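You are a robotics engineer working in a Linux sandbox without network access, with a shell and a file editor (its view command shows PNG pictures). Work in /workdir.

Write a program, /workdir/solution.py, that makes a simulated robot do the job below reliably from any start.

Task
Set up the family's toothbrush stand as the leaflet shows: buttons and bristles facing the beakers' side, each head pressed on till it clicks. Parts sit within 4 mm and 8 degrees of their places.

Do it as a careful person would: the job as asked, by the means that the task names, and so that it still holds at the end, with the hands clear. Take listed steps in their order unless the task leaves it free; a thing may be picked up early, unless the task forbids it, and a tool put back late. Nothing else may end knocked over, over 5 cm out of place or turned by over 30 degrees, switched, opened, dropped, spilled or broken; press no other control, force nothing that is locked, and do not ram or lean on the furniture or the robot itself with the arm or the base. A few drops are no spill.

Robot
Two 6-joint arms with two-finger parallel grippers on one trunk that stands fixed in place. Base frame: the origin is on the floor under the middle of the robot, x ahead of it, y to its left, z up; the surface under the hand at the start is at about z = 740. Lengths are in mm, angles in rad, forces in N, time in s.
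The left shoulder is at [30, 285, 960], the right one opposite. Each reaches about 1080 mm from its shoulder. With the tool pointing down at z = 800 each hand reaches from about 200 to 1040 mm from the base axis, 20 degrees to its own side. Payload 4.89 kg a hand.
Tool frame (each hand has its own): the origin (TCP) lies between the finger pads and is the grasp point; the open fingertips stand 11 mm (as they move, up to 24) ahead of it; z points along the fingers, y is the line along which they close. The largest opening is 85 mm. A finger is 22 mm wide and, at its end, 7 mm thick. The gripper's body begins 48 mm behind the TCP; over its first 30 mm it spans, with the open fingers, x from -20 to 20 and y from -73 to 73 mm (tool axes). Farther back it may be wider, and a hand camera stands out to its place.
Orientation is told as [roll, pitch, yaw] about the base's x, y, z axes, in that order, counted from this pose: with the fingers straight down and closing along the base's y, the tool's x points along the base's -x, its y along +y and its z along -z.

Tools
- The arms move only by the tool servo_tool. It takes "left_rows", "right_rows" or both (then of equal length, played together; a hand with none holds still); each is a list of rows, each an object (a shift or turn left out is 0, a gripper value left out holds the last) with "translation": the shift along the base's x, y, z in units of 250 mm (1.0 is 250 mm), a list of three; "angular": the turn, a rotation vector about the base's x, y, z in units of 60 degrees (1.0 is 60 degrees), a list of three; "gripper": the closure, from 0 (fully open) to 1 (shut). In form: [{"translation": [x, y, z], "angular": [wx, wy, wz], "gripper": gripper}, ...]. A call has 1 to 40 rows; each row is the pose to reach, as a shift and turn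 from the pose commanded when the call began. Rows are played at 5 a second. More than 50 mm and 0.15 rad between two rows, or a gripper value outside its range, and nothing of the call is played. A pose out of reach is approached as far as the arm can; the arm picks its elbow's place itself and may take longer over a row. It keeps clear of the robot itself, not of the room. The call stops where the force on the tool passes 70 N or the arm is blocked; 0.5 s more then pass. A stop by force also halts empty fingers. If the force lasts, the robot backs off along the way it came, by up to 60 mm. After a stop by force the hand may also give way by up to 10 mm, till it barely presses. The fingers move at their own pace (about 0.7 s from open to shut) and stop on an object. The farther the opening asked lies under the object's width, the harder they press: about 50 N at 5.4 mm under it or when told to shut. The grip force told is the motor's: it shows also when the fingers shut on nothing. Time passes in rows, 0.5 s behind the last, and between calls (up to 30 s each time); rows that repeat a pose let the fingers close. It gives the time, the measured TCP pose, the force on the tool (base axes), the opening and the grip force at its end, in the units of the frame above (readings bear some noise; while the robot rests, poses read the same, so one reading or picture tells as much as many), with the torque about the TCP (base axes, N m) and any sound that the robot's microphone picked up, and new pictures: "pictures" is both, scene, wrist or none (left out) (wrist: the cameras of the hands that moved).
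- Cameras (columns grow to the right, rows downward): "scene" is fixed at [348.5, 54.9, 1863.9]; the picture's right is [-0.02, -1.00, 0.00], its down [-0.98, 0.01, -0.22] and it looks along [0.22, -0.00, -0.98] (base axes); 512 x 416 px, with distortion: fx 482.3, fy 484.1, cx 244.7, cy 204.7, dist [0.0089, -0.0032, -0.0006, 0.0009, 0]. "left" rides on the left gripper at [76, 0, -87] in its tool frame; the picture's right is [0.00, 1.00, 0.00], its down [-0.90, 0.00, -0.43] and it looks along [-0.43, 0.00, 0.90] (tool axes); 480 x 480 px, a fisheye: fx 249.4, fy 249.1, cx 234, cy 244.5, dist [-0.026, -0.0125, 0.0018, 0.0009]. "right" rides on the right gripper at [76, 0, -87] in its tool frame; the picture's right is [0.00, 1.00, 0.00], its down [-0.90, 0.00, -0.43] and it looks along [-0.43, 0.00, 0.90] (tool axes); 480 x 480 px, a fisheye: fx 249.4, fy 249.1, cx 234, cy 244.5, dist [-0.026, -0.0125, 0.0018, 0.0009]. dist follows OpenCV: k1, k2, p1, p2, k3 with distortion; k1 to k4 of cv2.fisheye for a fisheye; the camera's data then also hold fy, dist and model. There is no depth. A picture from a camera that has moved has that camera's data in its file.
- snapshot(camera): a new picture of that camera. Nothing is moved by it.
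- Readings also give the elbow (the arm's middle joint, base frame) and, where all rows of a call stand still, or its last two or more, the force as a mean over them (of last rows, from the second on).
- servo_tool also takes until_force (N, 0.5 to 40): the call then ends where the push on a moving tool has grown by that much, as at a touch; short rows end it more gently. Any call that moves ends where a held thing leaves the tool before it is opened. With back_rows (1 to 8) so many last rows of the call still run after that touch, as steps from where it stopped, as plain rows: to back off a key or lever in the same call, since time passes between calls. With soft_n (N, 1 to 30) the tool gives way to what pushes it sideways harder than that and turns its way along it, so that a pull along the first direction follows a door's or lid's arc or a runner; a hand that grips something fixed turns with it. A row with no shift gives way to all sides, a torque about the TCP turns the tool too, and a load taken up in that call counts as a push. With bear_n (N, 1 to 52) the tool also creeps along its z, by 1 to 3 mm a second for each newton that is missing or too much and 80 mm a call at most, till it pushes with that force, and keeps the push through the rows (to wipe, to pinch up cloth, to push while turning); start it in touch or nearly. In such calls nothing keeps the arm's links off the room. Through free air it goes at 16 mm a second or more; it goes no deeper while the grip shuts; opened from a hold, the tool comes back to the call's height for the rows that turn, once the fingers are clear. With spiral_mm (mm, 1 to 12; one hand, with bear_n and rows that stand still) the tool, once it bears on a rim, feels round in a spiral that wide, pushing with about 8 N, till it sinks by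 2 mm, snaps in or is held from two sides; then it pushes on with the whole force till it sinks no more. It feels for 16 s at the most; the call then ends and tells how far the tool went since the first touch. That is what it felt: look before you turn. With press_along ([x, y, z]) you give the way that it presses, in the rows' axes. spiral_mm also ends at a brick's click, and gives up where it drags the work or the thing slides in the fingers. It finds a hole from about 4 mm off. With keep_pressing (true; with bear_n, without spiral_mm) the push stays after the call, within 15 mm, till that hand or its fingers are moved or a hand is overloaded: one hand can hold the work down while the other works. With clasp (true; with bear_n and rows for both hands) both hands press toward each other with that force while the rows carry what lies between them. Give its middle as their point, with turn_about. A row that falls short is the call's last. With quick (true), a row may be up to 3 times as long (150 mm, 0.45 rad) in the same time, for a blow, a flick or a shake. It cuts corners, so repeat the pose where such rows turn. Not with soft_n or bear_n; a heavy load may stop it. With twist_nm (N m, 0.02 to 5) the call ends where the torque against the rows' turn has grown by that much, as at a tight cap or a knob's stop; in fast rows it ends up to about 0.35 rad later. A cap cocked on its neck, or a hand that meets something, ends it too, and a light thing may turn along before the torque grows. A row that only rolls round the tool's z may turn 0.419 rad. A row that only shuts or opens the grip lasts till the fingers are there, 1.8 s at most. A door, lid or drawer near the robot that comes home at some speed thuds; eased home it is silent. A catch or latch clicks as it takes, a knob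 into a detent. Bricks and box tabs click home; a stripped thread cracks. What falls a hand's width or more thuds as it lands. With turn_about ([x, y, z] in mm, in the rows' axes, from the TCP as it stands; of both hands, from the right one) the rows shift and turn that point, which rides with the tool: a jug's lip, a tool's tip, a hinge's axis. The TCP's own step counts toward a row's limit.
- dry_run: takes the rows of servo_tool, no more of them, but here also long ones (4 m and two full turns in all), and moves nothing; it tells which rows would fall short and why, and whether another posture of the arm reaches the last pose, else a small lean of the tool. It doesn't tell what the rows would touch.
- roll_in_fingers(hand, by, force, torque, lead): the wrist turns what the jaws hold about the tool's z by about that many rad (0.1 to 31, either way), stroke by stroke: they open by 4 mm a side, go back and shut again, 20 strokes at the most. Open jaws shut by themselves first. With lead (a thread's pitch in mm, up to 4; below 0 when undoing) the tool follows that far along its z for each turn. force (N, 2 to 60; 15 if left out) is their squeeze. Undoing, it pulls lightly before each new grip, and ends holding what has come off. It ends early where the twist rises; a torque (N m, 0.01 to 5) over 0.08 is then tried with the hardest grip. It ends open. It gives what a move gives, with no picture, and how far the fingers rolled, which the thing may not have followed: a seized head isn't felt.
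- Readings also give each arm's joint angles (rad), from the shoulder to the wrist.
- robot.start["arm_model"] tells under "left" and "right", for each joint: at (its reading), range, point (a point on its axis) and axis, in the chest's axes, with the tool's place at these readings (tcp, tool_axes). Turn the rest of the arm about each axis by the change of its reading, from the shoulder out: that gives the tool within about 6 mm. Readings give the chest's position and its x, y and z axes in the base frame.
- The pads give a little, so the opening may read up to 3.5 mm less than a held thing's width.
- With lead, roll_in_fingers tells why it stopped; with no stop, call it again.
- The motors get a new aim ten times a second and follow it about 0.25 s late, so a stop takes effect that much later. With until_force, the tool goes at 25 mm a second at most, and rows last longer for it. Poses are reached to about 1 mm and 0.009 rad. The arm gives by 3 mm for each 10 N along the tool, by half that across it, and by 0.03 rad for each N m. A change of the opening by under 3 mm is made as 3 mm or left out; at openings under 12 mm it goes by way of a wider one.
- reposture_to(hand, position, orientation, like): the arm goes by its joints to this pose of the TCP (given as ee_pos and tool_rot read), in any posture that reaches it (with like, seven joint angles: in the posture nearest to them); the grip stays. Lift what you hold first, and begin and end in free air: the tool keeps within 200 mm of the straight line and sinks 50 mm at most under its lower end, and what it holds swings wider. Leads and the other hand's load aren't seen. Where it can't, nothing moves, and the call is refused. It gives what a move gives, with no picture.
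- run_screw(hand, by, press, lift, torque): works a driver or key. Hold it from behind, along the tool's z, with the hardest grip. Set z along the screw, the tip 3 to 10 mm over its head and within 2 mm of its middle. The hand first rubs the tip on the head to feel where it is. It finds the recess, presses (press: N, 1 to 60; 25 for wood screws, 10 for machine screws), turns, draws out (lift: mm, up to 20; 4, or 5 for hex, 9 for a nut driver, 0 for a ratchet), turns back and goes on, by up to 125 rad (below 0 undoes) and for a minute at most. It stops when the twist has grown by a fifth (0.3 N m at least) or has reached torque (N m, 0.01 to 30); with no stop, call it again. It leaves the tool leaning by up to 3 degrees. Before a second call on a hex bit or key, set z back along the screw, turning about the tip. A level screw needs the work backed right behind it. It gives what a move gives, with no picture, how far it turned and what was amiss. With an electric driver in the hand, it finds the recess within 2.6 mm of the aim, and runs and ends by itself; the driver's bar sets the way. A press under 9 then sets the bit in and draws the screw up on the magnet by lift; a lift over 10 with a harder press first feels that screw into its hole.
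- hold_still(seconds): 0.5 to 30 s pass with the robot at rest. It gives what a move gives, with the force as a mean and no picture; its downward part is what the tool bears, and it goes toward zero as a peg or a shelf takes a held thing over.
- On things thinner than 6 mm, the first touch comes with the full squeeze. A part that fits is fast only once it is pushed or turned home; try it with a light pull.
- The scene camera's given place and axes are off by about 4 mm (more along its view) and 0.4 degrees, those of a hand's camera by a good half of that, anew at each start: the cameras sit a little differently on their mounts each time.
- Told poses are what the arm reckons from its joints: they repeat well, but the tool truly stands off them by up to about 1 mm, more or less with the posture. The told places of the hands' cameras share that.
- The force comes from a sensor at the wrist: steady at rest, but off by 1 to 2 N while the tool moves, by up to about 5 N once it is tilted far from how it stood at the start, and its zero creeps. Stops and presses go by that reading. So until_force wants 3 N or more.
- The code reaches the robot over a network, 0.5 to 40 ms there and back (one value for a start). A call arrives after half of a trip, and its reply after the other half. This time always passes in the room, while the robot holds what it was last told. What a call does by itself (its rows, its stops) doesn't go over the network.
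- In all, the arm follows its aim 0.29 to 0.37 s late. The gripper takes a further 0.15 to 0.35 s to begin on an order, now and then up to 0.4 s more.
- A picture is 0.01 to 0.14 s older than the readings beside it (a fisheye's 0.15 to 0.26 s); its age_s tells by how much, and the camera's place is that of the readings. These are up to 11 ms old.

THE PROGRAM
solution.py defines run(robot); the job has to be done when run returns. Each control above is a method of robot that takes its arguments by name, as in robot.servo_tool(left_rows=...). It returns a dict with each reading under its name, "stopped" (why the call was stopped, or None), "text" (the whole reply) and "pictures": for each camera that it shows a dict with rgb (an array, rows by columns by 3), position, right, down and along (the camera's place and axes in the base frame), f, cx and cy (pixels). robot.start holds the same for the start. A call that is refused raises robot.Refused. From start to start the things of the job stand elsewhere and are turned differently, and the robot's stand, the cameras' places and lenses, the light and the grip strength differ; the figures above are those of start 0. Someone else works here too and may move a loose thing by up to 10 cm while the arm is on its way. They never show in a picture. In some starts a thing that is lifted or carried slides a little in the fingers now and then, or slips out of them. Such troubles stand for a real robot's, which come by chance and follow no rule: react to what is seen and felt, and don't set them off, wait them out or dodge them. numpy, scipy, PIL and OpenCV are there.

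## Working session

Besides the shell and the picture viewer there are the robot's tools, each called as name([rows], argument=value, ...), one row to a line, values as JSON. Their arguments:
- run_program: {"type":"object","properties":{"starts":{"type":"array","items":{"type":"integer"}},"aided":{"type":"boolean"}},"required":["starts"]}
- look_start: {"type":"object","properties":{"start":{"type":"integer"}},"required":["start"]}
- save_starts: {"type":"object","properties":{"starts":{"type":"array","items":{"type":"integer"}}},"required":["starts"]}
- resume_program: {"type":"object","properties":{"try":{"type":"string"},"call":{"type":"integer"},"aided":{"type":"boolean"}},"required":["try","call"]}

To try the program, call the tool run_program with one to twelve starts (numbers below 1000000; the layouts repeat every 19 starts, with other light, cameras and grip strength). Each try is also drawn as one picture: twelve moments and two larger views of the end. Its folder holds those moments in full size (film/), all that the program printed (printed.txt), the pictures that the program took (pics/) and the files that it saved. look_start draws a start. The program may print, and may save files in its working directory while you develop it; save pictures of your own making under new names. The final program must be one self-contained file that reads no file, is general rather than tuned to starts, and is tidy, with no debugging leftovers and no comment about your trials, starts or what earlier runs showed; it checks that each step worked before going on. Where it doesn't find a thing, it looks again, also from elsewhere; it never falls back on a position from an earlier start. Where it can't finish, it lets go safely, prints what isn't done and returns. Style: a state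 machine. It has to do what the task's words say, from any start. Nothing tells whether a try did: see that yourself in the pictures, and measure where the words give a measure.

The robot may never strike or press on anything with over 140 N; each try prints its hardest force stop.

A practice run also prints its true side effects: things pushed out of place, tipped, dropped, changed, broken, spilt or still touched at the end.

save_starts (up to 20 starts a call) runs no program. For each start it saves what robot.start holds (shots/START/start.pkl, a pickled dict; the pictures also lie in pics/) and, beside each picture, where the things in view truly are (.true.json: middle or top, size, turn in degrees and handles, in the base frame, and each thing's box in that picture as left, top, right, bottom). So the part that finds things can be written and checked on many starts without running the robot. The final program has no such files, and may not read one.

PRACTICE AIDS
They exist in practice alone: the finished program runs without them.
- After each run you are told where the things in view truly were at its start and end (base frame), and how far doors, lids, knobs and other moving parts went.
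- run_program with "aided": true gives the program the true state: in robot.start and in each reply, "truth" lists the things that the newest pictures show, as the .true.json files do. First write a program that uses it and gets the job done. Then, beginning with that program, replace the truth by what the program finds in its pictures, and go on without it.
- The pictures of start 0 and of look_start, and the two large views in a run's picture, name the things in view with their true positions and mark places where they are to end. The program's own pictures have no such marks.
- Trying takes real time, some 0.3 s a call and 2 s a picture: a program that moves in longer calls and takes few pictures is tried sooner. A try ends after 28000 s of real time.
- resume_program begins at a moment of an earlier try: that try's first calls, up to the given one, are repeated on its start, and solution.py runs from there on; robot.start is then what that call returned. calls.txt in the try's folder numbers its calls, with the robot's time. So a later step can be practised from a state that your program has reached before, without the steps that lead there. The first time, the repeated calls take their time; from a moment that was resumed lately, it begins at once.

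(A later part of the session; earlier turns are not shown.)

```bash
cd /workdir && cat src/geometry.py
```

```text
"""Sets up the toothbrush stand as its leaflet shows, with the two hand cameras as the only eyes.

Lengths are in mm and angles in rad. A pose is a 4 x 4 matrix. A part's frame has its origin in the
middle of its foot, z up and its front (button, bristles, the stand's beaker side) towards -y.
"""
import collections
import copy
import functools
import itertools
from dataclasses import dataclass, field
from enum import Enum, auto

import cv2
import numpy as np
from scipy.ndimage import minimum_filter1d
from scipy.spatial.transform import Rotation

# ---------------------------------------------------------------- poses

TABLE = 740.0
DEG = np.pi / 180
FAR = 120.0
UP = np.array([0.0, 0.0, 1.0])
DOWN = np.diag([-1.0, 1.0, -1.0, 1.0])


def pose(x=0.0, y=0.0, z=0.0, yaw=0.0):
    c, s = np.cos(yaw), np.sin(yaw)
    return np.array([[c, -s, 0, x], [s, c, 0, y], [0, 0, 1, z], [0, 0, 0, 1.0]])


def turn(x=0.0, y=0.0, z=0.0):
    """The pose that turns by this rotation vector."""
    T = np.eye(4)
    T[:3, :3] = Rotation.from_rotvec([x, y, z]).as_matrix()
    return T


def inverse(T):
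    out = np.eye(4)
    out[:3, :3] = T[:3, :3].T
    out[:3, 3] = -T[:3, 3] @ T[:3, :3]
    return out


def apply(T, points):
    """Points carried by one pose, or by each of a stack of poses."""
    points = np.asarray(points, float)
    if points.ndim == 1:
        return T[..., :3, :3] @ points + T[..., :3, 3]
    return points @ np.swapaxes(T[..., :3, :3], -1, -2) + T[..., None, :3, 3]


def shifted(T, by):
    return pose(*by) @ T


def yaw_of(T):
    return np.arctan2(T[1, 0] - T[0, 1], T[0, 0] + T[1, 1])


def tilt_of(T):
    return np.arccos(np.clip(T[2, 2], -1, 1))


def wrap(angle, period=2 * np.pi):
    return (angle + period / 2) % period - period / 2


def norm(v):
    return np.linalg.norm(v, axis=-1)


def unit(v):
    return v / (norm(v)[..., None] + 1e-12)


def ramp(value, zero, one):
    return np.clip((value - zero) / (one - zero), 0, 1)


# ---------------------------------------------------------------- shapes

def outline(half_x, half_y, radius=None, count=32):
    """Points round a rectangle with rounded corners; with no radius, round an ellipse."""
    angle = (np.arange(count) + 0.5) * 2 * np.pi / count
    way = np.c_[np.cos(angle), np.sin(angle)]
    if radius is None:
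        return way * [half_x, half_y]
    return np.sign(way) * [half_x - radius, half_y - radius] + way * radius


def loft(*sections, frame=np.eye(4)):
    """The corners of a convex piece; a section is its z with a radius or with the measures of an outline."""
    rings = [np.c_[outline(*(s[1:] if len(s) > 2 else s[1:] * 2)), np.full(32, s[0])] for s in sections]
    return apply(frame, np.array(rings).reshape(-1, 3)).reshape(len(sections), 32, 3)


def block(half_x, half_y, low, high, radius=0.0, frame=np.eye(4)):
    """A bounding block with rounded upright edges: its middle's pose and its measures."""
    return frame @ pose(z=(low + high) / 2), np.array([half_x, half_y, (high - low) / 2, radius], float)


def block_distance(blocks, points):
    """How far each point lies outside the nearest block (below 0: inside); only counts up to FAR."""
    points = np.asarray(points, np.float32)
    nearest = np.full(points.shape[:-1], FAR, np.float32)
    if not points.size:
        return nearest
    low, high = points.reshape(-1, 3).min(0), points.reshape(-1, 3).max(0)
    for T, size in blocks:
        middle, half = T[:3, 3], np.abs(T[:3, :3]) @ size[:3]
        if (np.maximum(low - middle, middle - high) - half).max() > FAR:
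            continue
        x, y, z, radius = size.tolist()
        q = np.abs((points - middle.astype(np.float32)) @ T[:3, :3].astype(np.float32))
        a, b, c = q[..., 0] - (x - radius), q[..., 1] - (y - radius), q[..., 2] - z
        side = np.sqrt(np.maximum(a, 0) ** 2 + np.maximum(b, 0) ** 2) + np.minimum(np.maximum(a, b), 0) - radius
        whole = np.sqrt(np.maximum(side, 0) ** 2 + np.maximum(c, 0) ** 2) + np.minimum(np.maximum(side, c), 0)
        nearest = np.minimum(nearest, whole)
    return nearest


def hidden_by(blocks, eye, points, margin=0.0):
    """Which points have one of the blocks between them and the eye."""
    hidden = np.zeros(points.shape[:-1], bool)
    if not len(blocks) or not points.size:
        return hidden
    sight = points.reshape(-1, 3).mean(0) - eye
    spread = norm(points - eye - sight).max()
    middles = np.array([T[:3, 3] for T, _ in blocks]) - eye
    aside = norm(middles - np.clip(middles @ sight / (sight @ sight), 0, 1)[:, None] * sight)
    near = aside < spread + margin + norm(np.array([size[:3] for _, size in blocks]))
    for T, size in itertools.compress(blocks, near):
        start = (eye - T[:3, 3]) @ T[:3, :3]
        way = (points - eye) @ T[:3, :3] + 1e-9
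        half = size[:3] + [margin, margin, 0]
        first, second = (-half - start) / way, (half - start) / way
        enter, leave = np.minimum(first, second).max(-1), np.maximum(first, second).min(-1)
        hidden |= (enter < leave) & (enter < 0.998) & (leave > 0)
    return hidden


@dataclass(eq=False)
class Shape:
    """What a kind of thing looks like (convex pieces), the room it takes and how it can lie."""
    pieces: list                # (colour, corners); colour None is the thing's own
    blocks: list
    symmetry: int               # equal looks in one turn about z; 0 for round things
    rests: list = field(default_factory=list)   # poses on the table other than upright
    marks: list = field(default_factory=list)   # flat patches: (colour, frame, (half x, half y, radius))
    shaded: float = -np.inf     # edges below this height lie in the thing's own shade and tell little

    def __post_init__(self):
        self.corners = np.vstack([piece.reshape(-1, 3) for _, piece in self.pieces])
        self.height = self.corners[:, 2].max()
        self.middle = np.array([0, 0, self.height / 2])


HANDLE_LENGTH, HANDLE_SHOULDER = 159.0, 130.0
RING_HEIGHT, HEAD_LENGTH, COVER_HEIGHT = 9.0, 69.0, 27.5
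STAND_TOP, HOLE_FLOOR, RECESS_FLOOR, PEG_FOOT, PEG_TOP = 30.0, 8.0, 23.0, 24.0, 41.0
SOCKETS = {"pink": (-105.0, 38.0), "blue": (-45.0, 38.0), "green": (15.0, 38.0)}
BEAKER_HOLES = {"purple": (-103.0, -30.0), "teal": (-28.0, -30.0)}
TUBE_HOLE, RECESS = (100.0, 38.0), (88.0, -30.0)
PEGS = [(70.0, -25.0), (106.0, -25.0)]
RACK_TOP, RACK_PEGS = 14.0, [-92.0, -46.0, 0.0, 46.0, 92.0]
FRONT = turn(x=90 * DEG)                        # its z points to the front
FACE = pose(z=62) @ FRONT                       # a head's round face
LEAFLET_FACE = turn(x=-28 * DEG)
TABLE_HALF = np.array([350.0, 675.0])
WALL_GAP, SHELF_DEPTH, SHELF_HEIGHT = 100.0, 340.0, 680.0


def lying(height, roll=0.0, pitch=90 * DEG):
    return pose(z=height) @ turn(y=pitch) @ pose(yaw=roll)


def hole(x, y, *size):
    return "hole", pose(x, y, STAND_TOP), size


STAND = Shape(
    [("white", loft((0, 145, 68, 6), (STAND_TOP, 145, 68, 6)))], [block(145, 68, 0, STAND_TOP, 6)], 1,
    marks=[hole(x, y, 14.5, 12.5, 0.5) for x, y in SOCKETS.values()] + [hole(x, 17, 5, 5, 5) for x, _ in SOCKETS.values()]
    + [hole(x, y, 25.5, 25.5, 25.5) for x, y in BEAKER_HOLES.values()]
    + [hole(*TUBE_HOLE, 14.5, 14.5, 14.5), hole(*RECESS, 38, 21, 0.5)], shaded=STAND_TOP - 1)
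RACK = Shape([("wood", loft((0, 115, 22, 1), (RACK_TOP, 115, 22, 1)))], [block(115, 22, 0, RACK_TOP)], 2)
HANDLE = Shape(
    [(None, loft((0, 12, 10, 6.5), (3, 14, 12, 8), (102, 14, 12, 8), (HANDLE_SHOULDER, 9, 9, 9)))],
    [block(14, 12, 0, 112, 8), block(12, 11, 112, HANDLE_SHOULDER, 9), block(3, 3, HANDLE_SHOULDER, HANDLE_LENGTH, 3)],
    1, [lying(height, k * 90 * DEG) for k, height in enumerate((14, 12, 14, 12))],
    [("button", pose(0, -12.5, 88.5) @ FRONT, (5.5, 6, 5.5)), ("button", pose(0, -12.2, 62) @ FRONT, (1.9, 11, 0.1))])
RING = Shape([(None, loft((0, 8.3), (RING_HEIGHT, 8.3)))], [block(8.3, 8.3, 0, RING_HEIGHT, 8.3)], 0, [lying(8.3)])
HEAD = Shape(
    [("pale", loft((0, 6.6), (23, 6.6), (34, 4.8))), ("pale", loft((34, 4.8), (56, 3.8))),
     ("pale", loft((-3.6, 7), (3.9, 7), frame=FACE)), ("bristle", loft((3.9, 6.1), (12.3, 6.1), frame=FACE))],
    [block(6.6, 6.6, 0, 30, 6.6), block(5, 5, 30, 56, 5), block(7, 7, -4, 12.5, 7, FACE)],
    1, [lying(7, k * 90 * DEG) for k in (0, 1, 2)])
COVER = Shape([("yellow", loft((0, 10.6, 12, 4.5), (COVER_HEIGHT, 10.6, 12, 4.5)))],
              [block(10.6, 12, 0, COVER_HEIGHT, 4)], 2, [lying(10.6), lying(12, 90 * DEG)])
HOOD = Shape([("glass", loft((0, 37, 20, 2), (78, 37, 20, 2)))], [block(37, 20, 0, 78, 2)], 2,
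             [lying(37), lying(20, 90 * DEG)], [("glass", pose(z=78), (37, 20, 2))])
BEAKER = Shape([(None, loft((0, 23.2), (79.5, 27)))], [block(25, 25, 0, 40, 25), block(27, 27, 40, 80, 27)], 0,
               [lying(23, pitch=87 * DEG)])
TUBE = Shape(
    [("red", loft((29, 15.3), (83, 20, 9.3))), ("pale", loft((83, 20, 9.3), (132, 24.4, 1))),
     ("pale", loft((0, 13.6), (27, 13.6)))],
    [block(14, 14, 0, 26, 14), block(18, 15, 26, 62, 14), block(21, 11, 62, 95, 9), block(24, 7, 95, 132, 4)],
    2, [lying(16, 90 * DEG, 96 * DEG)])
LEAFLET = Shape([("white", loft((0, 211, 0.5, 0.5), (301, 211, 0.5, 0.5), frame=LEAFLET_FACE))],
                [block(212, 110, -20, 302, 0, LEAFLET_FACE @ pose(y=109))], 1)


@dataclass(eq=False)
class Thing:
    name: str
    shape: Shape
    colour: str = None
    local: np.ndarray = None    # its pose on its base, None while it is not found
    base: "Thing" = None        # what it stands in; None for the table

    @property
    def found(self):
        return self.local is not None and (self.base is None or self.base.found)

    @property
    def pose(self):
        return self.local if self.base is None else self.base.pose @ self.local

    def put(self, T, base=None):
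        self.base = base
        self.local = T if base is None or T is None else inverse(base.pose) @ T

    @property
    def pieces(self):
        return [(colour or self.colour, corners) for colour, corners in self.shape.pieces]

    def blocks(self, T=None):
        T = self.pose if T is None else T
        return [(T @ frame, size) for frame, size in self.shape.blocks]


# ---------------------------------------------------------------- the gripper

CAMERA_MOUNT = np.array([[0, -0.9026, -0.4305, 76.2], [1, 0, 0, 0], [0, -0.4305, 0.9026, -87.3], [0, 0, 0, 1.0]])
FULL_GAP = 85.0


def fingertip(gap):
    """How far the fingertips stand ahead of the TCP."""
    return np.sqrt(57.5 ** 2 - (gap / 2 - 5.7) ** 2) - 33.3


def finger_links(gap):
    """One finger as bars in the tool's y-z plane: (from, to, half thickness, half width)."""
    inner, tip = gap / 2, fingertip(gap)
    joint = np.array([inner + 7.5, tip - 44.2])
    heel = joint + [18, -6.5]
    swing = np.arctan2(37, 44) - np.arctan2(joint[0] - 13.2, joint[1] + 77.5)
    knuckle = np.array([30.6, -83.5]) + pose(yaw=swing)[:2, :2] @ [31.5, -4.1]
    return [((inner + 3.75, tip - 3.75), (inner + 3.75, tip - 33.75), 3.75, 11),
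            ((inner + 9.5, tip - 22), joint + [1.5, 0], 4.5, 9),
            (joint, heel, 5.5, 9), (heel, knuckle, 6, 11), (knuckle, (30.6, -83.5), 6.5, 11),
            (joint, (13.2, -77.5), 6, 20)]


def hand_bars(gap):
    """Both fingers and the palm."""
    bars = [((side * a[0], a[1]), (side * b[0], b[1]), thick, wide)
            for a, b, thick, wide in finger_links(gap) for side in (1, -1)]
    return bars + [((-22, -58), (22, -58), 10, 20), ((-30, -74), (30, -74), 12, 24)]
```

```bash
cd /workdir && cat src/vision.py
```

```text
# ---------------------------------------------------------------- pictures

# colour: (hue, hue tolerance in degrees, saturation where it begins and where it is sure)
HUES = {"pink": (-14, 16, 0.14, 0.3), "red": (3, 10, 0.35, 0.55), "wood": (36, 12, 0.14, 0.26),
        "yellow": (50, 14, 0.25, 0.45), "green": (130, 26, 0.12, 0.26), "teal": (180, 15, 0.25, 0.45),
        "blue": (212, 16, 0.22, 0.4), "bristle": (216, 22, 0.12, 0.3), "purple": (274, 24, 0.15, 0.3)}


class View:
    """One picture of a hand camera: its geometry, and its colours measured against the table's grey."""

    def __init__(self, picture, hand):
        told = np.eye(4)
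        told[:3, :3] = Rotation.from_matrix(np.array([picture[k] for k in ("right", "down", "along")]).T).as_matrix()
        told[:3, 3] = picture["position"]
        self.hand = hand
        self.tool = told @ inverse(CAMERA_MOUNT)
        self.focal = np.array([picture["f"], picture.get("fy", picture["f"])])
        self.centre = np.array([picture["cx"], picture["cy"]])
        self.lens = np.r_[np.array(picture["dist"])[3::-1], 1.0]
        self.open = self._open_pixels(picture["rgb"], hand.gap)
        self.rgb = np.ascontiguousarray(picture["rgb"])
        self.grey = self._table_grey(self.rgb)
        self._maps = {}

    @property
    def camera(self):
        return self.tool @ self.hand.mount

    @property
    def eye(self):
        return self.camera[:3, 3]

    def project(self, points):
        camera = self.camera
        q = (points - camera[:3, 3]) @ camera[:3, :3]
        off = np.hypot(q[..., 0], q[..., 1]) + 1e-9
        angle = np.minimum(np.arctan2(off, q[..., 2]), 1.6)
        return q[..., :2] * (angle * np.polyval(self.lens, angle ** 2) / off)[..., None] * self.focal + self.centre

    def on_level(self, pixels, z):
        """Where the pixels' rays meet the level z."""
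        q = (np.asarray(pixels, float) - self.centre) / self.focal
        angle = bent = norm(q) + 1e-9
        for _ in range(6):
            angle = bent / np.polyval(self.lens, angle ** 2)
        ray = np.concatenate([q * (np.sin(angle) / bent)[..., None], np.cos(angle)[..., None]], -1)
        ray = ray @ self.camera[:3, :3].T
        return self.eye + ray * ((z - self.eye[2]) / np.minimum(ray[..., 2], -1e-3))[..., None]

    @staticmethod
    def sample(image, pixels):
        flat = np.asarray(pixels, np.float32).reshape(-1, 2)
        rows = np.resize(flat, (len(flat) // 1024 + 1, 1024, 2))
        values = cv2.remap(image, rows, None, cv2.INTER_LINEAR).reshape((-1,) + image.shape[2:])
        return values[:len(flat)].reshape(pixels.shape[:-1] + image.shape[2:])

    def shows(self, colour, pixels):
        return self.sample(self.map(colour), pixels) / np.float32(255)

    def is_open(self, pixels):
        return self.sample(self.open, pixels) == 255

    def _open_pixels(self, rgb, gap):
        """255 where the picture shows the room: inside the lens' circle and beside the gripper."""
        mask = np.zeros(rgb.shape[:2], np.uint8)
        cv2.circle(mask, (rgb.shape[1] // 2, rgb.shape[0] // 2), int(self.focal[0]), 255, -1)
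        for a, b, thick, wide in hand_bars(gap) + [((-42, -100), (42, -100), 22, 34)]:
            a, b = np.array(a), np.array(b)
            along = unit(b - a) * thick
            across = np.array([-along[1], along[0]])
            stops = np.linspace(a - along, b + along, 4)
            for ends in zip(stops, stops[1:]):
                corners = [(x, *(end + side * across)) for end in ends for side in (1, -1) for x in (wide, 0, -wide)]
                pixels = self.project(apply(self.tool, corners))
                cv2.fillConvexPoly(mask, cv2.convexHull(np.round(pixels).astype(np.int32)), 0)
        return cv2.erode(mask, np.ones((5, 5), np.uint8), borderValue=0)

    def without(self, thing, held):
        """The same view with the thing that the hand holds blanked out."""
        if thing is None:
            return self
        view = copy.copy(self)
        view.open = self.open.copy()
        for _, piece in thing.pieces:
            hull = cv2.convexHull(np.round(self.project(apply(self.tool @ held, piece.reshape(-1, 3)))).astype(np.int32))
            cv2.fillConvexPoly(view.open, hull, 0)
            cv2.polylines(view.open, [hull], True, 0, 5)
        return view

    def _table_grey(self, rgb):
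        v, u = np.mgrid[2:rgb.shape[0]:4, 2:rgb.shape[1]:4]
        spots = self.on_level(np.stack([u, v], -1), TABLE)
        usable = self.open[v, u] > 0
        near = usable & (np.abs(spots[..., 0] - 760) < 300) & (np.abs(spots[..., 1] - 50) < 620)
        colours = rgb[v, u][near if near.sum() > 600 else usable].astype(float) + 1
        dull = colours[colours.min(1) > 0.7 * colours.max(1)]
        level = dull.mean(1)
        dark = np.percentile(level, 20)
        return np.median(dull[(level > 0.8 * dark) & (level < 1.45 * dark)], 0).astype(np.float32)

    def map(self, colour):
        """How much each pixel is of that colour, from 0 to 255."""
        if colour not in self._maps:
            self._maps[colour] = (255 * self._measure(colour)).astype(np.uint8)
        return self._maps[colour]

    def _measure(self, colour):
        smooth = cv2.GaussianBlur(self.rgb / self.grey, (0, 0), 1.2 if colour == "glass" else 0.6)
        hue, saturation, value = cv2.split(cv2.cvtColor(smooth, cv2.COLOR_RGB2HSV))
        grey = ramp(saturation, 0.27, 0.17)
        if colour == "white":
            return grey * ramp(value, 1.3, 1.75)
        if colour == "pale":
            return grey * ramp(value, 1.05, 1.45)
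        if colour == "bright":
            return grey * ramp(value, 1.55, 1.85)
        if colour == "table":
            return ramp(saturation, 0.22, 0.14) * ramp(value, 1.55, 1.3) * ramp(value, 0.35, 0.5)
        if colour == "glass":
            tint = (smooth[..., 2] + 0.5 * smooth[..., 1] - 1.5 * smooth[..., 0]) / (value + 0.05)
            return ramp(tint, 0.04, 0.14) * ramp(saturation, 0.42, 0.3) * ramp(np.abs(wrap(hue - 203, 360)), 55, 35)
        middle, tolerance, weak, strong = HUES[colour]
        in_hue = ramp(np.abs(wrap(hue - middle, 360)), 1.5 * tolerance, tolerance)
        return in_hue * ramp(saturation, weak, strong) * ramp(value, 0.15, 0.3)

    def sees(self, points, blocks=(), margin=1.0):
        return self.is_open(self.project(points)) & ~hidden_by(blocks, self.eye, points, margin)


# ---------------------------------------------------------------- fitting a thing's edges

def silhouette(thing, T, view):
    """Points along the edges that the view should show: (colour, points, outward directions) for each piece."""
    eye = apply(inverse(T), view.eye)
    ahead = unit(thing.shape.middle - eye)
    right = unit(np.cross(ahead, [0.3, 0.5, 0.8]))
    axes = np.array([right, np.cross(ahead, right), ahead]).T

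    def flat(points):
        q = (points - eye) @ axes
        return (100 * q[:, :2] / q[:, 2:]).astype(np.float32)

    def along(loop, spacing):
        steps = np.roll(loop, -1, 0) - loop
        ends = np.cumsum(norm(steps))
        marks = np.arange(spacing / 2, ends[-1], spacing)
        k = np.searchsorted(ends, marks)
        return loop[k] + steps[k] - unit(steps[k]) * (ends[k] - marks)[:, None], unit(steps[k])

    spacing = max(norm(thing.shape.middle - eye) / 110, 1.0)
    corners = [piece.reshape(-1, 3) for _, piece in thing.pieces]
    loops = [c[cv2.convexHull(flat(c), returnPoints=False)[:, 0]] for c in corners]
    edges = []
    for (colour, _), loop in zip(thing.pieces, loops):
        points, tangents = along(loop, spacing)
        outward = unit(np.cross(tangents, points - eye))
        outward *= np.sign(np.sum(outward * (points - loop.mean(0)), 1))[:, None]
        keep = points[:, 2] > thing.shape.shaded
        for (other_colour, _), other in zip(thing.pieces, loops):
            if other is not loop and (other_colour == colour or norm(other.mean(0) - eye) < norm(loop.mean(0) - eye)):
                border = flat(other)
                keep &= [cv2.pointPolygonTest(border, tuple(q), False) < 0 for q in flat(points + outward).tolist()]
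        edges.append((colour, points[keep], outward[keep]))
    for colour, frame, size in thing.shape.marks:
        if unit(eye - frame[:3, 3]) @ frame[:3, 2] > 0.25:
            points, tangents = along(apply(frame, np.c_[outline(*size), np.zeros(32)]), spacing * 0.7)
            outward = unit(np.cross(tangents, points - eye))
            outward *= np.sign(np.sum(outward * (points - frame[:3, 3]), 1))[:, None]
            edges.append((colour, points, -outward if colour == "hole" else outward))
    return [(colour, apply(T, points), outward @ T[:3, :3].T) for colour, points, outward in edges]


def find_edges(view, colour, pixels, normals, reach):
    """How far along each normal the colour ends (pixels), and whether such an edge is there."""
    steps = np.arange(-reach - 3, reach + 3.01, 0.5)
    lines = pixels[:, None] + normals[:, None] * steps[:, None]
    rgb = view.sample(view.rgb, lines) / view.grey
    if colour in ("white", "hole", "button"):
        signal = 2 * np.log(rgb.min(-1) + 0.3)
        fall = signal[:, 4:-8] - signal[:, 8:-4]
        if colour != "button":
            fall *= view.shows("pale", lines)[:, 2:-10]
    else:
        signal = rgb @ [-12, 4, 8] if colour == "glass" else view.shows(colour, lines)
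        fall = signal[:, 3:-9] - signal[:, 9:-3]
        change = norm(rgb[:, 4:-8] - rgb[:, 8:-4])
        fall = fall * (0.6 + 0.4 * change / (change.max(1, keepdims=True) + 1e-6))
        contrast = change / (norm(rgb[:, 6:-6]) + 0.3)
        fall = np.maximum(fall, 0.55 * contrast / (contrast + 0.06))
    best = np.argmax(fall * (1 - 0.4 * (steps[6:-6] / reach) ** 2), 1)
    rows = np.arange(len(best))
    window = rgb[rows[:, None], best[:, None] + np.arange(2, 11)]
    inside, outside = window[:, :2].mean(1), window[:, -2:].mean(1)
    step = inside - outside
    share = np.einsum("kij,kj->ki", window[:, 2:-2] - outside[:, None], step) / (np.sum(step ** 2, 1)[:, None] + 1e-6)
    offset = steps[best + 6] - 1.25 + 0.5 * np.clip(share, -0.1, 1.1).sum(1)
    return offset, (fall[rows, best] > 0.3) & view.is_open(pixels + normals * offset[:, None])


def measure_edges(thing, T, view, blocks, reach):
    """For the visible edge points: where they are, pixels moved for each mm, the edge's offset, and if it was found."""
    out = []
    for colour, points, outward in silhouette(thing, T, view):
        seen = view.sees(points, blocks)
        if seen.any():
            points, outward = points[seen], outward[seen]
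            pixels = view.project(points)
            slopes = view.project(points[:, None] + 0.1 * np.eye(3)) - pixels[:, None]
            normals = unit(np.einsum("kij,ki->kj", np.linalg.pinv(slopes).transpose(0, 2, 1), outward))
            out.append((points, 10 * np.einsum("kij,kj->ki", slopes, normals),
                        *find_edges(view, colour, pixels, normals, reach)))
    if not out:
        return np.zeros((0, 3)), np.zeros((0, 3)), np.zeros(0), np.zeros(0, bool)
    return [np.concatenate(column) for column in zip(*out)]


def motion_rows(points, slopes, frame):
    """Pixels that each edge moves for a shift along, and a turn about, the frame's axes."""
    return np.c_[slopes @ frame[:3, :3], np.cross(points - frame[:3, 3], slopes) @ frame[:3, :3]]


def nudge(frame, step):
    return frame @ pose(*step[:3]) @ turn(*step[3:6]) @ inverse(frame)


def robust_step(rows, offsets, spread, so_far, scale):
    """Least squares with outliers played down and a prior that holds the sum of steps near zero."""
    step = np.zeros(len(spread))
    for width in (4 * scale, 2 * scale, scale, scale):
        weights = 1 / (1 + ((offsets - rows @ step) / width) ** 2) / 0.6 ** 2
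        normal = rows.T @ (rows * weights[:, None]) + np.diag(spread ** -2.0)
        step = np.linalg.solve(normal, rows.T @ (weights * offsets) - so_far / spread ** 2)
    return step


ON_TABLE = (8, 8, 1e-3, 1e-5, 1e-5, 0.3)


@dataclass
class Fit:
    pose: np.ndarray
    share: float        # of the edge points in view, those that lie on an edge of the picture
    count: int
    closeness: float = 0.0      # like share, but each point counts by how near it lies

    @property
    def good(self):
        return self.share > 0.5 and self.count >= 12


def fit(thing, T, views, blocks=(), spread=ON_TABLE, reach=5.0, frame=None):
    """Moves the pose till the thing's edges lie on the pictures'; spread is the leeway along and about the frame's axes."""
    spread = np.r_[spread, 0.25]
    total = np.zeros(7)
    frame = pose(*apply(T, thing.shape.middle)) if frame is None else frame
    for radius in [reach] * 2 + [r for r in (6.0, 3.0) if r < reach] + [1.5] * 2:
        now = nudge(frame, total) @ T
        points, slopes, offsets, found = map(np.concatenate, zip(*[
            measure_edges(thing, now, view, blocks, radius) for view in views]))
        rows = np.c_[motion_rows(points, slopes, frame), np.ones(len(points))]
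        offsets = offsets - total[6]
        step = robust_step(rows[found], offsets[found], spread, total, max(0.4, radius / 5))
        total += step
    misses = np.where(found, np.abs(offsets - rows @ step), np.inf)
    on_edge, expected = int(np.sum(misses < 0.9)), max(len(found), 1)
    return Fit(nudge(frame, total) @ T, on_edge / expected, on_edge, np.sum(1 / (1 + (misses / 0.5) ** 2)) / expected)


def refit(thing, T, view, blocks, spread, frame, gain, starts=()):
    """Like fit, also from the given start steps, but T stands unless another pose does better by the gain."""
    kept = fit(thing, T, [view], blocks, np.full(6, 1e-6), 1.5)
    best = fit(thing, T, [view], blocks, spread, 4, frame)
    if best.closeness < 0.6:
        others = [fit(thing, nudge(frame, np.array(step)) @ T, [view], blocks, spread, 4, frame) for step in starts]
        best = max([best] + others, key=lambda result: result.closeness - 0.05 * (result is not best))
    log("  refit", thing.name, brief(inverse(frame) @ best.pose @ inverse(T) @ frame), f"{kept.closeness:.2f} {best.closeness:.2f} {best.share:.2f}", best.count)  # dbg
    return best if best.good and best.closeness > kept.closeness + gain else kept


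def calibrate(hand, stand, views, blocks):
    """Finds how the hand's camera truly sits, from views of the stand with the hand turned differently."""
    T, mount = stand.pose, hand.mount
    spread = np.array([8, 8, 1e-3, 1e-5, 1e-5, 0.1, 4, 4, 4, 0.01, 0.01, 0.01, 0.25])
    total = np.zeros(13)
    for radius in (6, 6, 4, 2.5, 1.5, 1.5):
        rows, offsets, expected = [], [], 0
        for view in views:
            points, slopes, offset, found = measure_edges(stand, nudge(T, total) @ T, view, blocks, radius)
            rows.append(np.c_[motion_rows(points, slopes, T), -motion_rows(points, slopes, view.camera),
                              np.ones(len(points))][found])
            offsets.append(offset[found] - total[12])
            expected += len(points)
        rows, offsets = np.vstack(rows), np.concatenate(offsets)
        step = robust_step(rows, offsets, spread, total, max(0.4, radius / 5))
        total += step
        hand.mount = nudge(mount, total[6:]) @ mount
    on_edge = int(np.sum(np.abs(offsets - rows @ step) < 0.9))
    return Fit(nudge(T, total) @ T, on_edge / max(expected, 1), on_edge)


# ---------------------------------------------------------------- looking for a thing

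def probes(thing):
    """Points (colour, inside, outside) that should, and should not, show each of the thing's colours."""
    shape = thing.shape
    groups = {}
    for colour, piece in thing.pieces:
        rings = np.concatenate([np.linspace(a, b, int(norm(b.mean(0) - a.mean(0)) / 14) + 2)[:-1] + (b - a) / 50
                                for a, b in zip(piece, piece[1:])] + [piece[-1:]])[:, ::4]
        if shape in (STAND, RACK):
            half = piece[-1].max(0)
            grid = np.array(list(itertools.product(np.linspace(-1, 1, 21), np.linspace(-1, 1, 7 if shape is STAND else 2))))
            inside = np.c_[grid * (half[:2] - 6), np.full(len(grid), half[2])]
            rim = np.linspace(-1, 1, 9)
            rim = np.array([(a, b) for side in (1, -1) for t in rim for a, b in ((side, t), (t, side))])
            inside = np.vstack([inside, np.c_[rim * (half[:2] - 6), np.full(len(rim), half[2])]])
            outside = np.c_[rim * (half[:2] + 10), np.full(len(rim), half[2] / 2)]
            for _, frame, size in shape.marks:
                inside = inside[(np.abs(inside[:, :2] - frame[:2, 3]) > np.add(size[:2], 2)).any(1)]
                if 14 < size[0] < 30:
                    outside = np.vstack([outside, apply(frame, np.c_[outline(*size, 8) / 2, np.zeros(8)])])
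        else:
            middle = piece.mean((0, 1))
            inside = (middle + (rings - middle) * 0.75).reshape(-1, 3)
            outside = (rings + 7 * unit(rings - rings.mean(1, keepdims=True))).reshape(-1, 3)
        groups.setdefault(colour, []).append((inside, outside))
    return [(colour, *map(np.vstack, zip(*group))) for colour, group in groups.items()]


def support(thing, poses, views, blocks=()):
    """For each pose: how well the pictures bear it out (about 0.5 where right), and in how many views' worth."""
    poses = np.asarray(poses)
    groups = probes(thing)
    score, amount = np.zeros(len(poses)), np.zeros(len(poses))
    for colour, inside, outside in groups:
        points = apply(poses, np.vstack([inside, outside]))
        sums = np.zeros((2, 2, len(poses)))
        for view in views:
            pixels = view.project(points)
            seen = view.is_open(pixels) & ~hidden_by(blocks, view.eye, points)
            for k, values in enumerate((seen * view.shows(colour, pixels), seen)):
                sums[k] += values[:, :len(inside)].mean(1), values[:, len(inside):].mean(1)
        means = sums[0] / (sums[1] + 0.05)
        score += (means[0] - means[1]) / len(groups)
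        amount += sums[1, 0] / len(groups)
    return score, amount


def grid_round(T, middle, reach, count, turns):
    """Poses near T on the table: shifted on a grid and turned about the upright through the middle."""
    x, y, _ = apply(T, middle)
    steps = np.linspace(-reach, reach, count)
    return np.array([pose(x + dx, y + dy, 0, a) @ pose(-x, -y) @ T for dx in steps for dy in steps for a in turns])


def face_forward(thing, T, views, blocks):
    """Turns a handle or a head about its axis till its button or its bristles lie where the pictures show them."""
    poses = np.array([T @ pose(yaw=a) for a in np.arange(0, 360, 5) * DEG])
    if thing.shape is HEAD:
        colour, spots = "bristle", [apply(FACE, [x, y, z]) for x, y in outline(4, 4, 4, 4) for z in (6, 10)]
    else:
        colour, spots = "own", [apply(frame, [0, y * size[1], 0]) for _, frame, size in HANDLE.marks for y in (-0.6, 0, 0.6)]
    points = apply(poses, spots)
    votes = np.zeros(len(poses))
    for view in views:
        facing = -np.sum(unit(view.eye - points[:, 0]) * poses[:, :3, 1], 1)
        weights = view.sees(points, blocks) * (200 / norm(view.eye - points)) ** 2
        if colour == "bristle":
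            votes += (weights * view.shows(colour, view.project(points))).mean(1)
        else:
            rgb = view.sample(view.rgb, view.project(points)) / view.grey
            whiteness = ramp(rgb.min(-1), 1.1, 1.6) * ramp(rgb.min(-1) / (rgb.max(-1) + 1e-3), 0.55, 0.75)
            votes += (weights * (whiteness - 0.04)).mean(1) * ramp(facing, 0.15, 0.5)
    votes = sum(np.roll(votes, k) * (4 - abs(k)) for k in range(-3, 4))
    return poses[votes.argmax()]


def search(thing, views, blocks, allowed, rests=(np.eye(4),)):
    """The best place on the table for the thing, from the pictures' blobs of its colour: (fit, support) or None."""
    shape = thing.shape
    colour, piece = max(thing.pieces, key=lambda entry: entry[0] != "pale")
    middle = piece.mean((0, 1))
    size = np.sort(np.ptp(piece.reshape(-1, 3), axis=0))
    guesses = []
    for rest in rests:
        upright = rest[2, 2] > 0.9
        period = 2 * np.pi / (max(shape.symmetry, 1) if upright else 1)
        turns = [0.0] if upright and shape in (RING, BEAKER, HANDLE) else np.arange(0, period, 15 * DEG)
        lift = apply(rest, middle)
        spots = []
        for view in views:
            _, _, stats, centres = cv2.connectedComponentsWithStats((view.map(colour) & view.open) >> 7)
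            found = view.on_level(centres[1:], TABLE + lift[2])
            area = stats[1:, cv2.CC_STAT_AREA] * (norm(found - view.eye) / view.focal[0]) ** 2
            keep = (area > 0.15 * size[0] * size[1]) & (area < 3 * size[1] * size[2]) & allowed(found)
            spots += list(found[keep & ~hidden_by(blocks, view.eye, found)])
        for _, spot in {tuple(np.round(s[:2] / 6)): s for s in spots}.items():
            poses = np.array([pose(spot[0], spot[1], TABLE, a) @ pose(-lift[0], -lift[1]) @ rest for a in turns])
            score, _ = support(thing, poses, views)
            guesses.append((score.max(), poses[score.argmax()], len(turns) > 1))
    best = None
    tried = []
    for _, T, turnable in sorted(guesses, key=lambda guess: -guess[0]):
        spot = apply(T, shape.middle)
        if len(tried) >= 3 + len(rests) or any(norm(spot - s) < 20 and abs(T[2, 3] - z) < 0.5 for s, z in tried):
            continue
        tried.append((spot, T[2, 3]))
        for reach in [r for r in (36, 14) if r < 0.2 * size[2]] + [8, 3]:
            poses = grid_round(T, middle, reach, 5, np.array([-1, 0, 1]) * min(reach, 10) * 0.6 * DEG if turnable else [0])
            T = poses[support(thing, poses, views, blocks)[0].argmax()]
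        variants = [T, T @ pose(yaw=np.pi)] if shape is STAND else [T]
        if shape is COVER and T[2, 2] > 0.9:
            variants = [T @ pose(yaw=a * DEG) for a in (0, 45, 90, 135)]
        if shape is HANDLE and T[2, 2] > 0.9:
            variants = [face_forward(thing, fit(thing, T @ pose(yaw=a), views, blocks, (8, 8, *[1e-5] * 4), 4).pose,
                                     views, blocks) for a in (0, 90 * DEG)]
        for start in variants:
            result = fit(thing, start, views, blocks, reach=4)
            (score,), (amount,) = support(thing, [result.pose], views, blocks)
            merit = score / 3 + result.closeness
            if score > 0.22 and amount > 0.45 and result.share > 0.35 and (best is None or merit > best[1]):
                best = result, merit
    return best


# ---------------------------------------------------------------- the room

CELL = 4.0
CELLS = np.stack(np.meshgrid(np.arange(200, 1420, CELL), np.arange(-900, 900, CELL), [TABLE], indexing="ij"), -1)[:, :, 0]


def from_above(views, colour, height=0.0, blocks=()):
    """A level over the table: how much each cell is of the colour, on average over the views that see it."""
    cells = CELLS + UP * height
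    seen = np.array([view.sees(cells, blocks) for view in views])
    shown = np.array([view.shows(colour, view.project(cells)) for view in views]) * seen
    return (shown.sum(0) + 0.05) / (seen.sum(0) + 0.1)


def best_match(image, pattern, reach, yaws):
    """The pose on the table at which the image best fits pattern(x, y), a weight for each spot."""
    steps = np.arange(-reach, reach + 1, CELL)
    grid = np.stack(np.meshgrid(steps, steps, indexing="ij"), -1)
    matches = []
    for yaw in yaws:
        local = grid @ pose(yaw=yaw)[:2, :2]
        weights = pattern(local[..., 0], local[..., 1]).astype(np.float32)
        score = cv2.filter2D(image.astype(np.float32), -1, weights, borderType=cv2.BORDER_CONSTANT)
        cell = np.unravel_index(score.argmax(), score.shape)
        matches.append((score[cell] / np.abs(weights).sum(), pose(*CELLS[cell], yaw)))
    return max(matches, key=lambda match: match[0])


def table_pattern(x, y):
    beyond = np.maximum(np.abs(x) - TABLE_HALF[0], np.abs(y) - TABLE_HALF[1])
    return -np.clip(beyond / CELL, -1, 1) * (np.abs(beyond) < 24)


def leaflet_pattern(x, y):
    beyond = np.maximum(np.abs(x) - 210, -y)
    return np.clip(beyond / CELL, -1, 1) * (beyond < 30) * (y < 70) * np.where(beyond < 0, 0.5, 1)


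class Room:
    """The table with the walls and the shelf round it, the leaflet, and whatever else stands on the table."""

    def __init__(self, views):
        self.bare = from_above(views, "table") - 0.5
        self.sureness, self.table = best_match(self.bare, table_pattern, 720, np.arange(-8, 8.1, 0.5) * DEG)
        depth, width = TABLE_HALF
        self.walls = [block(100, 2000, -TABLE, 2000, 0, self.table @ pose(x=depth + 100)),
                      block(2000, 100, -TABLE, 2000, 0, self.table @ pose(y=-width - WALL_GAP - 100)),
                      block(SHELF_DEPTH, 2000, SHELF_HEIGHT, 2000, 0, self.table @ pose(x=depth))]
        self.leaflet = Thing("leaflet", LEAFLET)
        self.clutter = []

    def on_table(self, points, margin=5.0):
        return (np.abs(apply(inverse(self.table), points)[..., :2]) < TABLE_HALF - margin).all(-1)

    def find_leaflet(self, views, blocks):
        image = self.bare * self.on_table(CELLS) * (block_distance(blocks, CELLS) > 15)
        score, T = best_match(image, leaflet_pattern, 280, np.arange(-135, -44, 1.5) * DEG)
        if score > 0.2:
            self.leaflet.put(fit(self.leaflet, T, views, blocks, (8, 8, 1e-3, 1e-5, 1e-5, 0.03)).pose)

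    def find_clutter(self, views, blocks):
        """Puts a tall block over each bright patch that hides the table and is none of the known things."""
        bright = (from_above(views, "bright", 70, self.blocks) > 0.5) & (self.bare < -0.1)
        patches = bright & self.on_table(CELLS, 30) & (block_distance(blocks, CELLS) > 25)
        count, labels = cv2.connectedComponents(cv2.dilate(patches.astype(np.uint8), np.ones((5, 5), np.uint8)))
        for label in range(1, count):
            cells = CELLS[(labels == label) & patches]
            if len(cells) * CELL ** 2 > 500:
                (x, y), size, angle = cv2.minAreaRect(cells[:, :2].astype(np.float32))
                self.clutter.append(block(*(np.array(size) / 2 + 35), 0, 200, 20, pose(x, y, TABLE, angle * DEG)))

    @property
    def blocks(self):
        return self.clutter + (self.leaflet.blocks() if self.leaflet.found else [])
```

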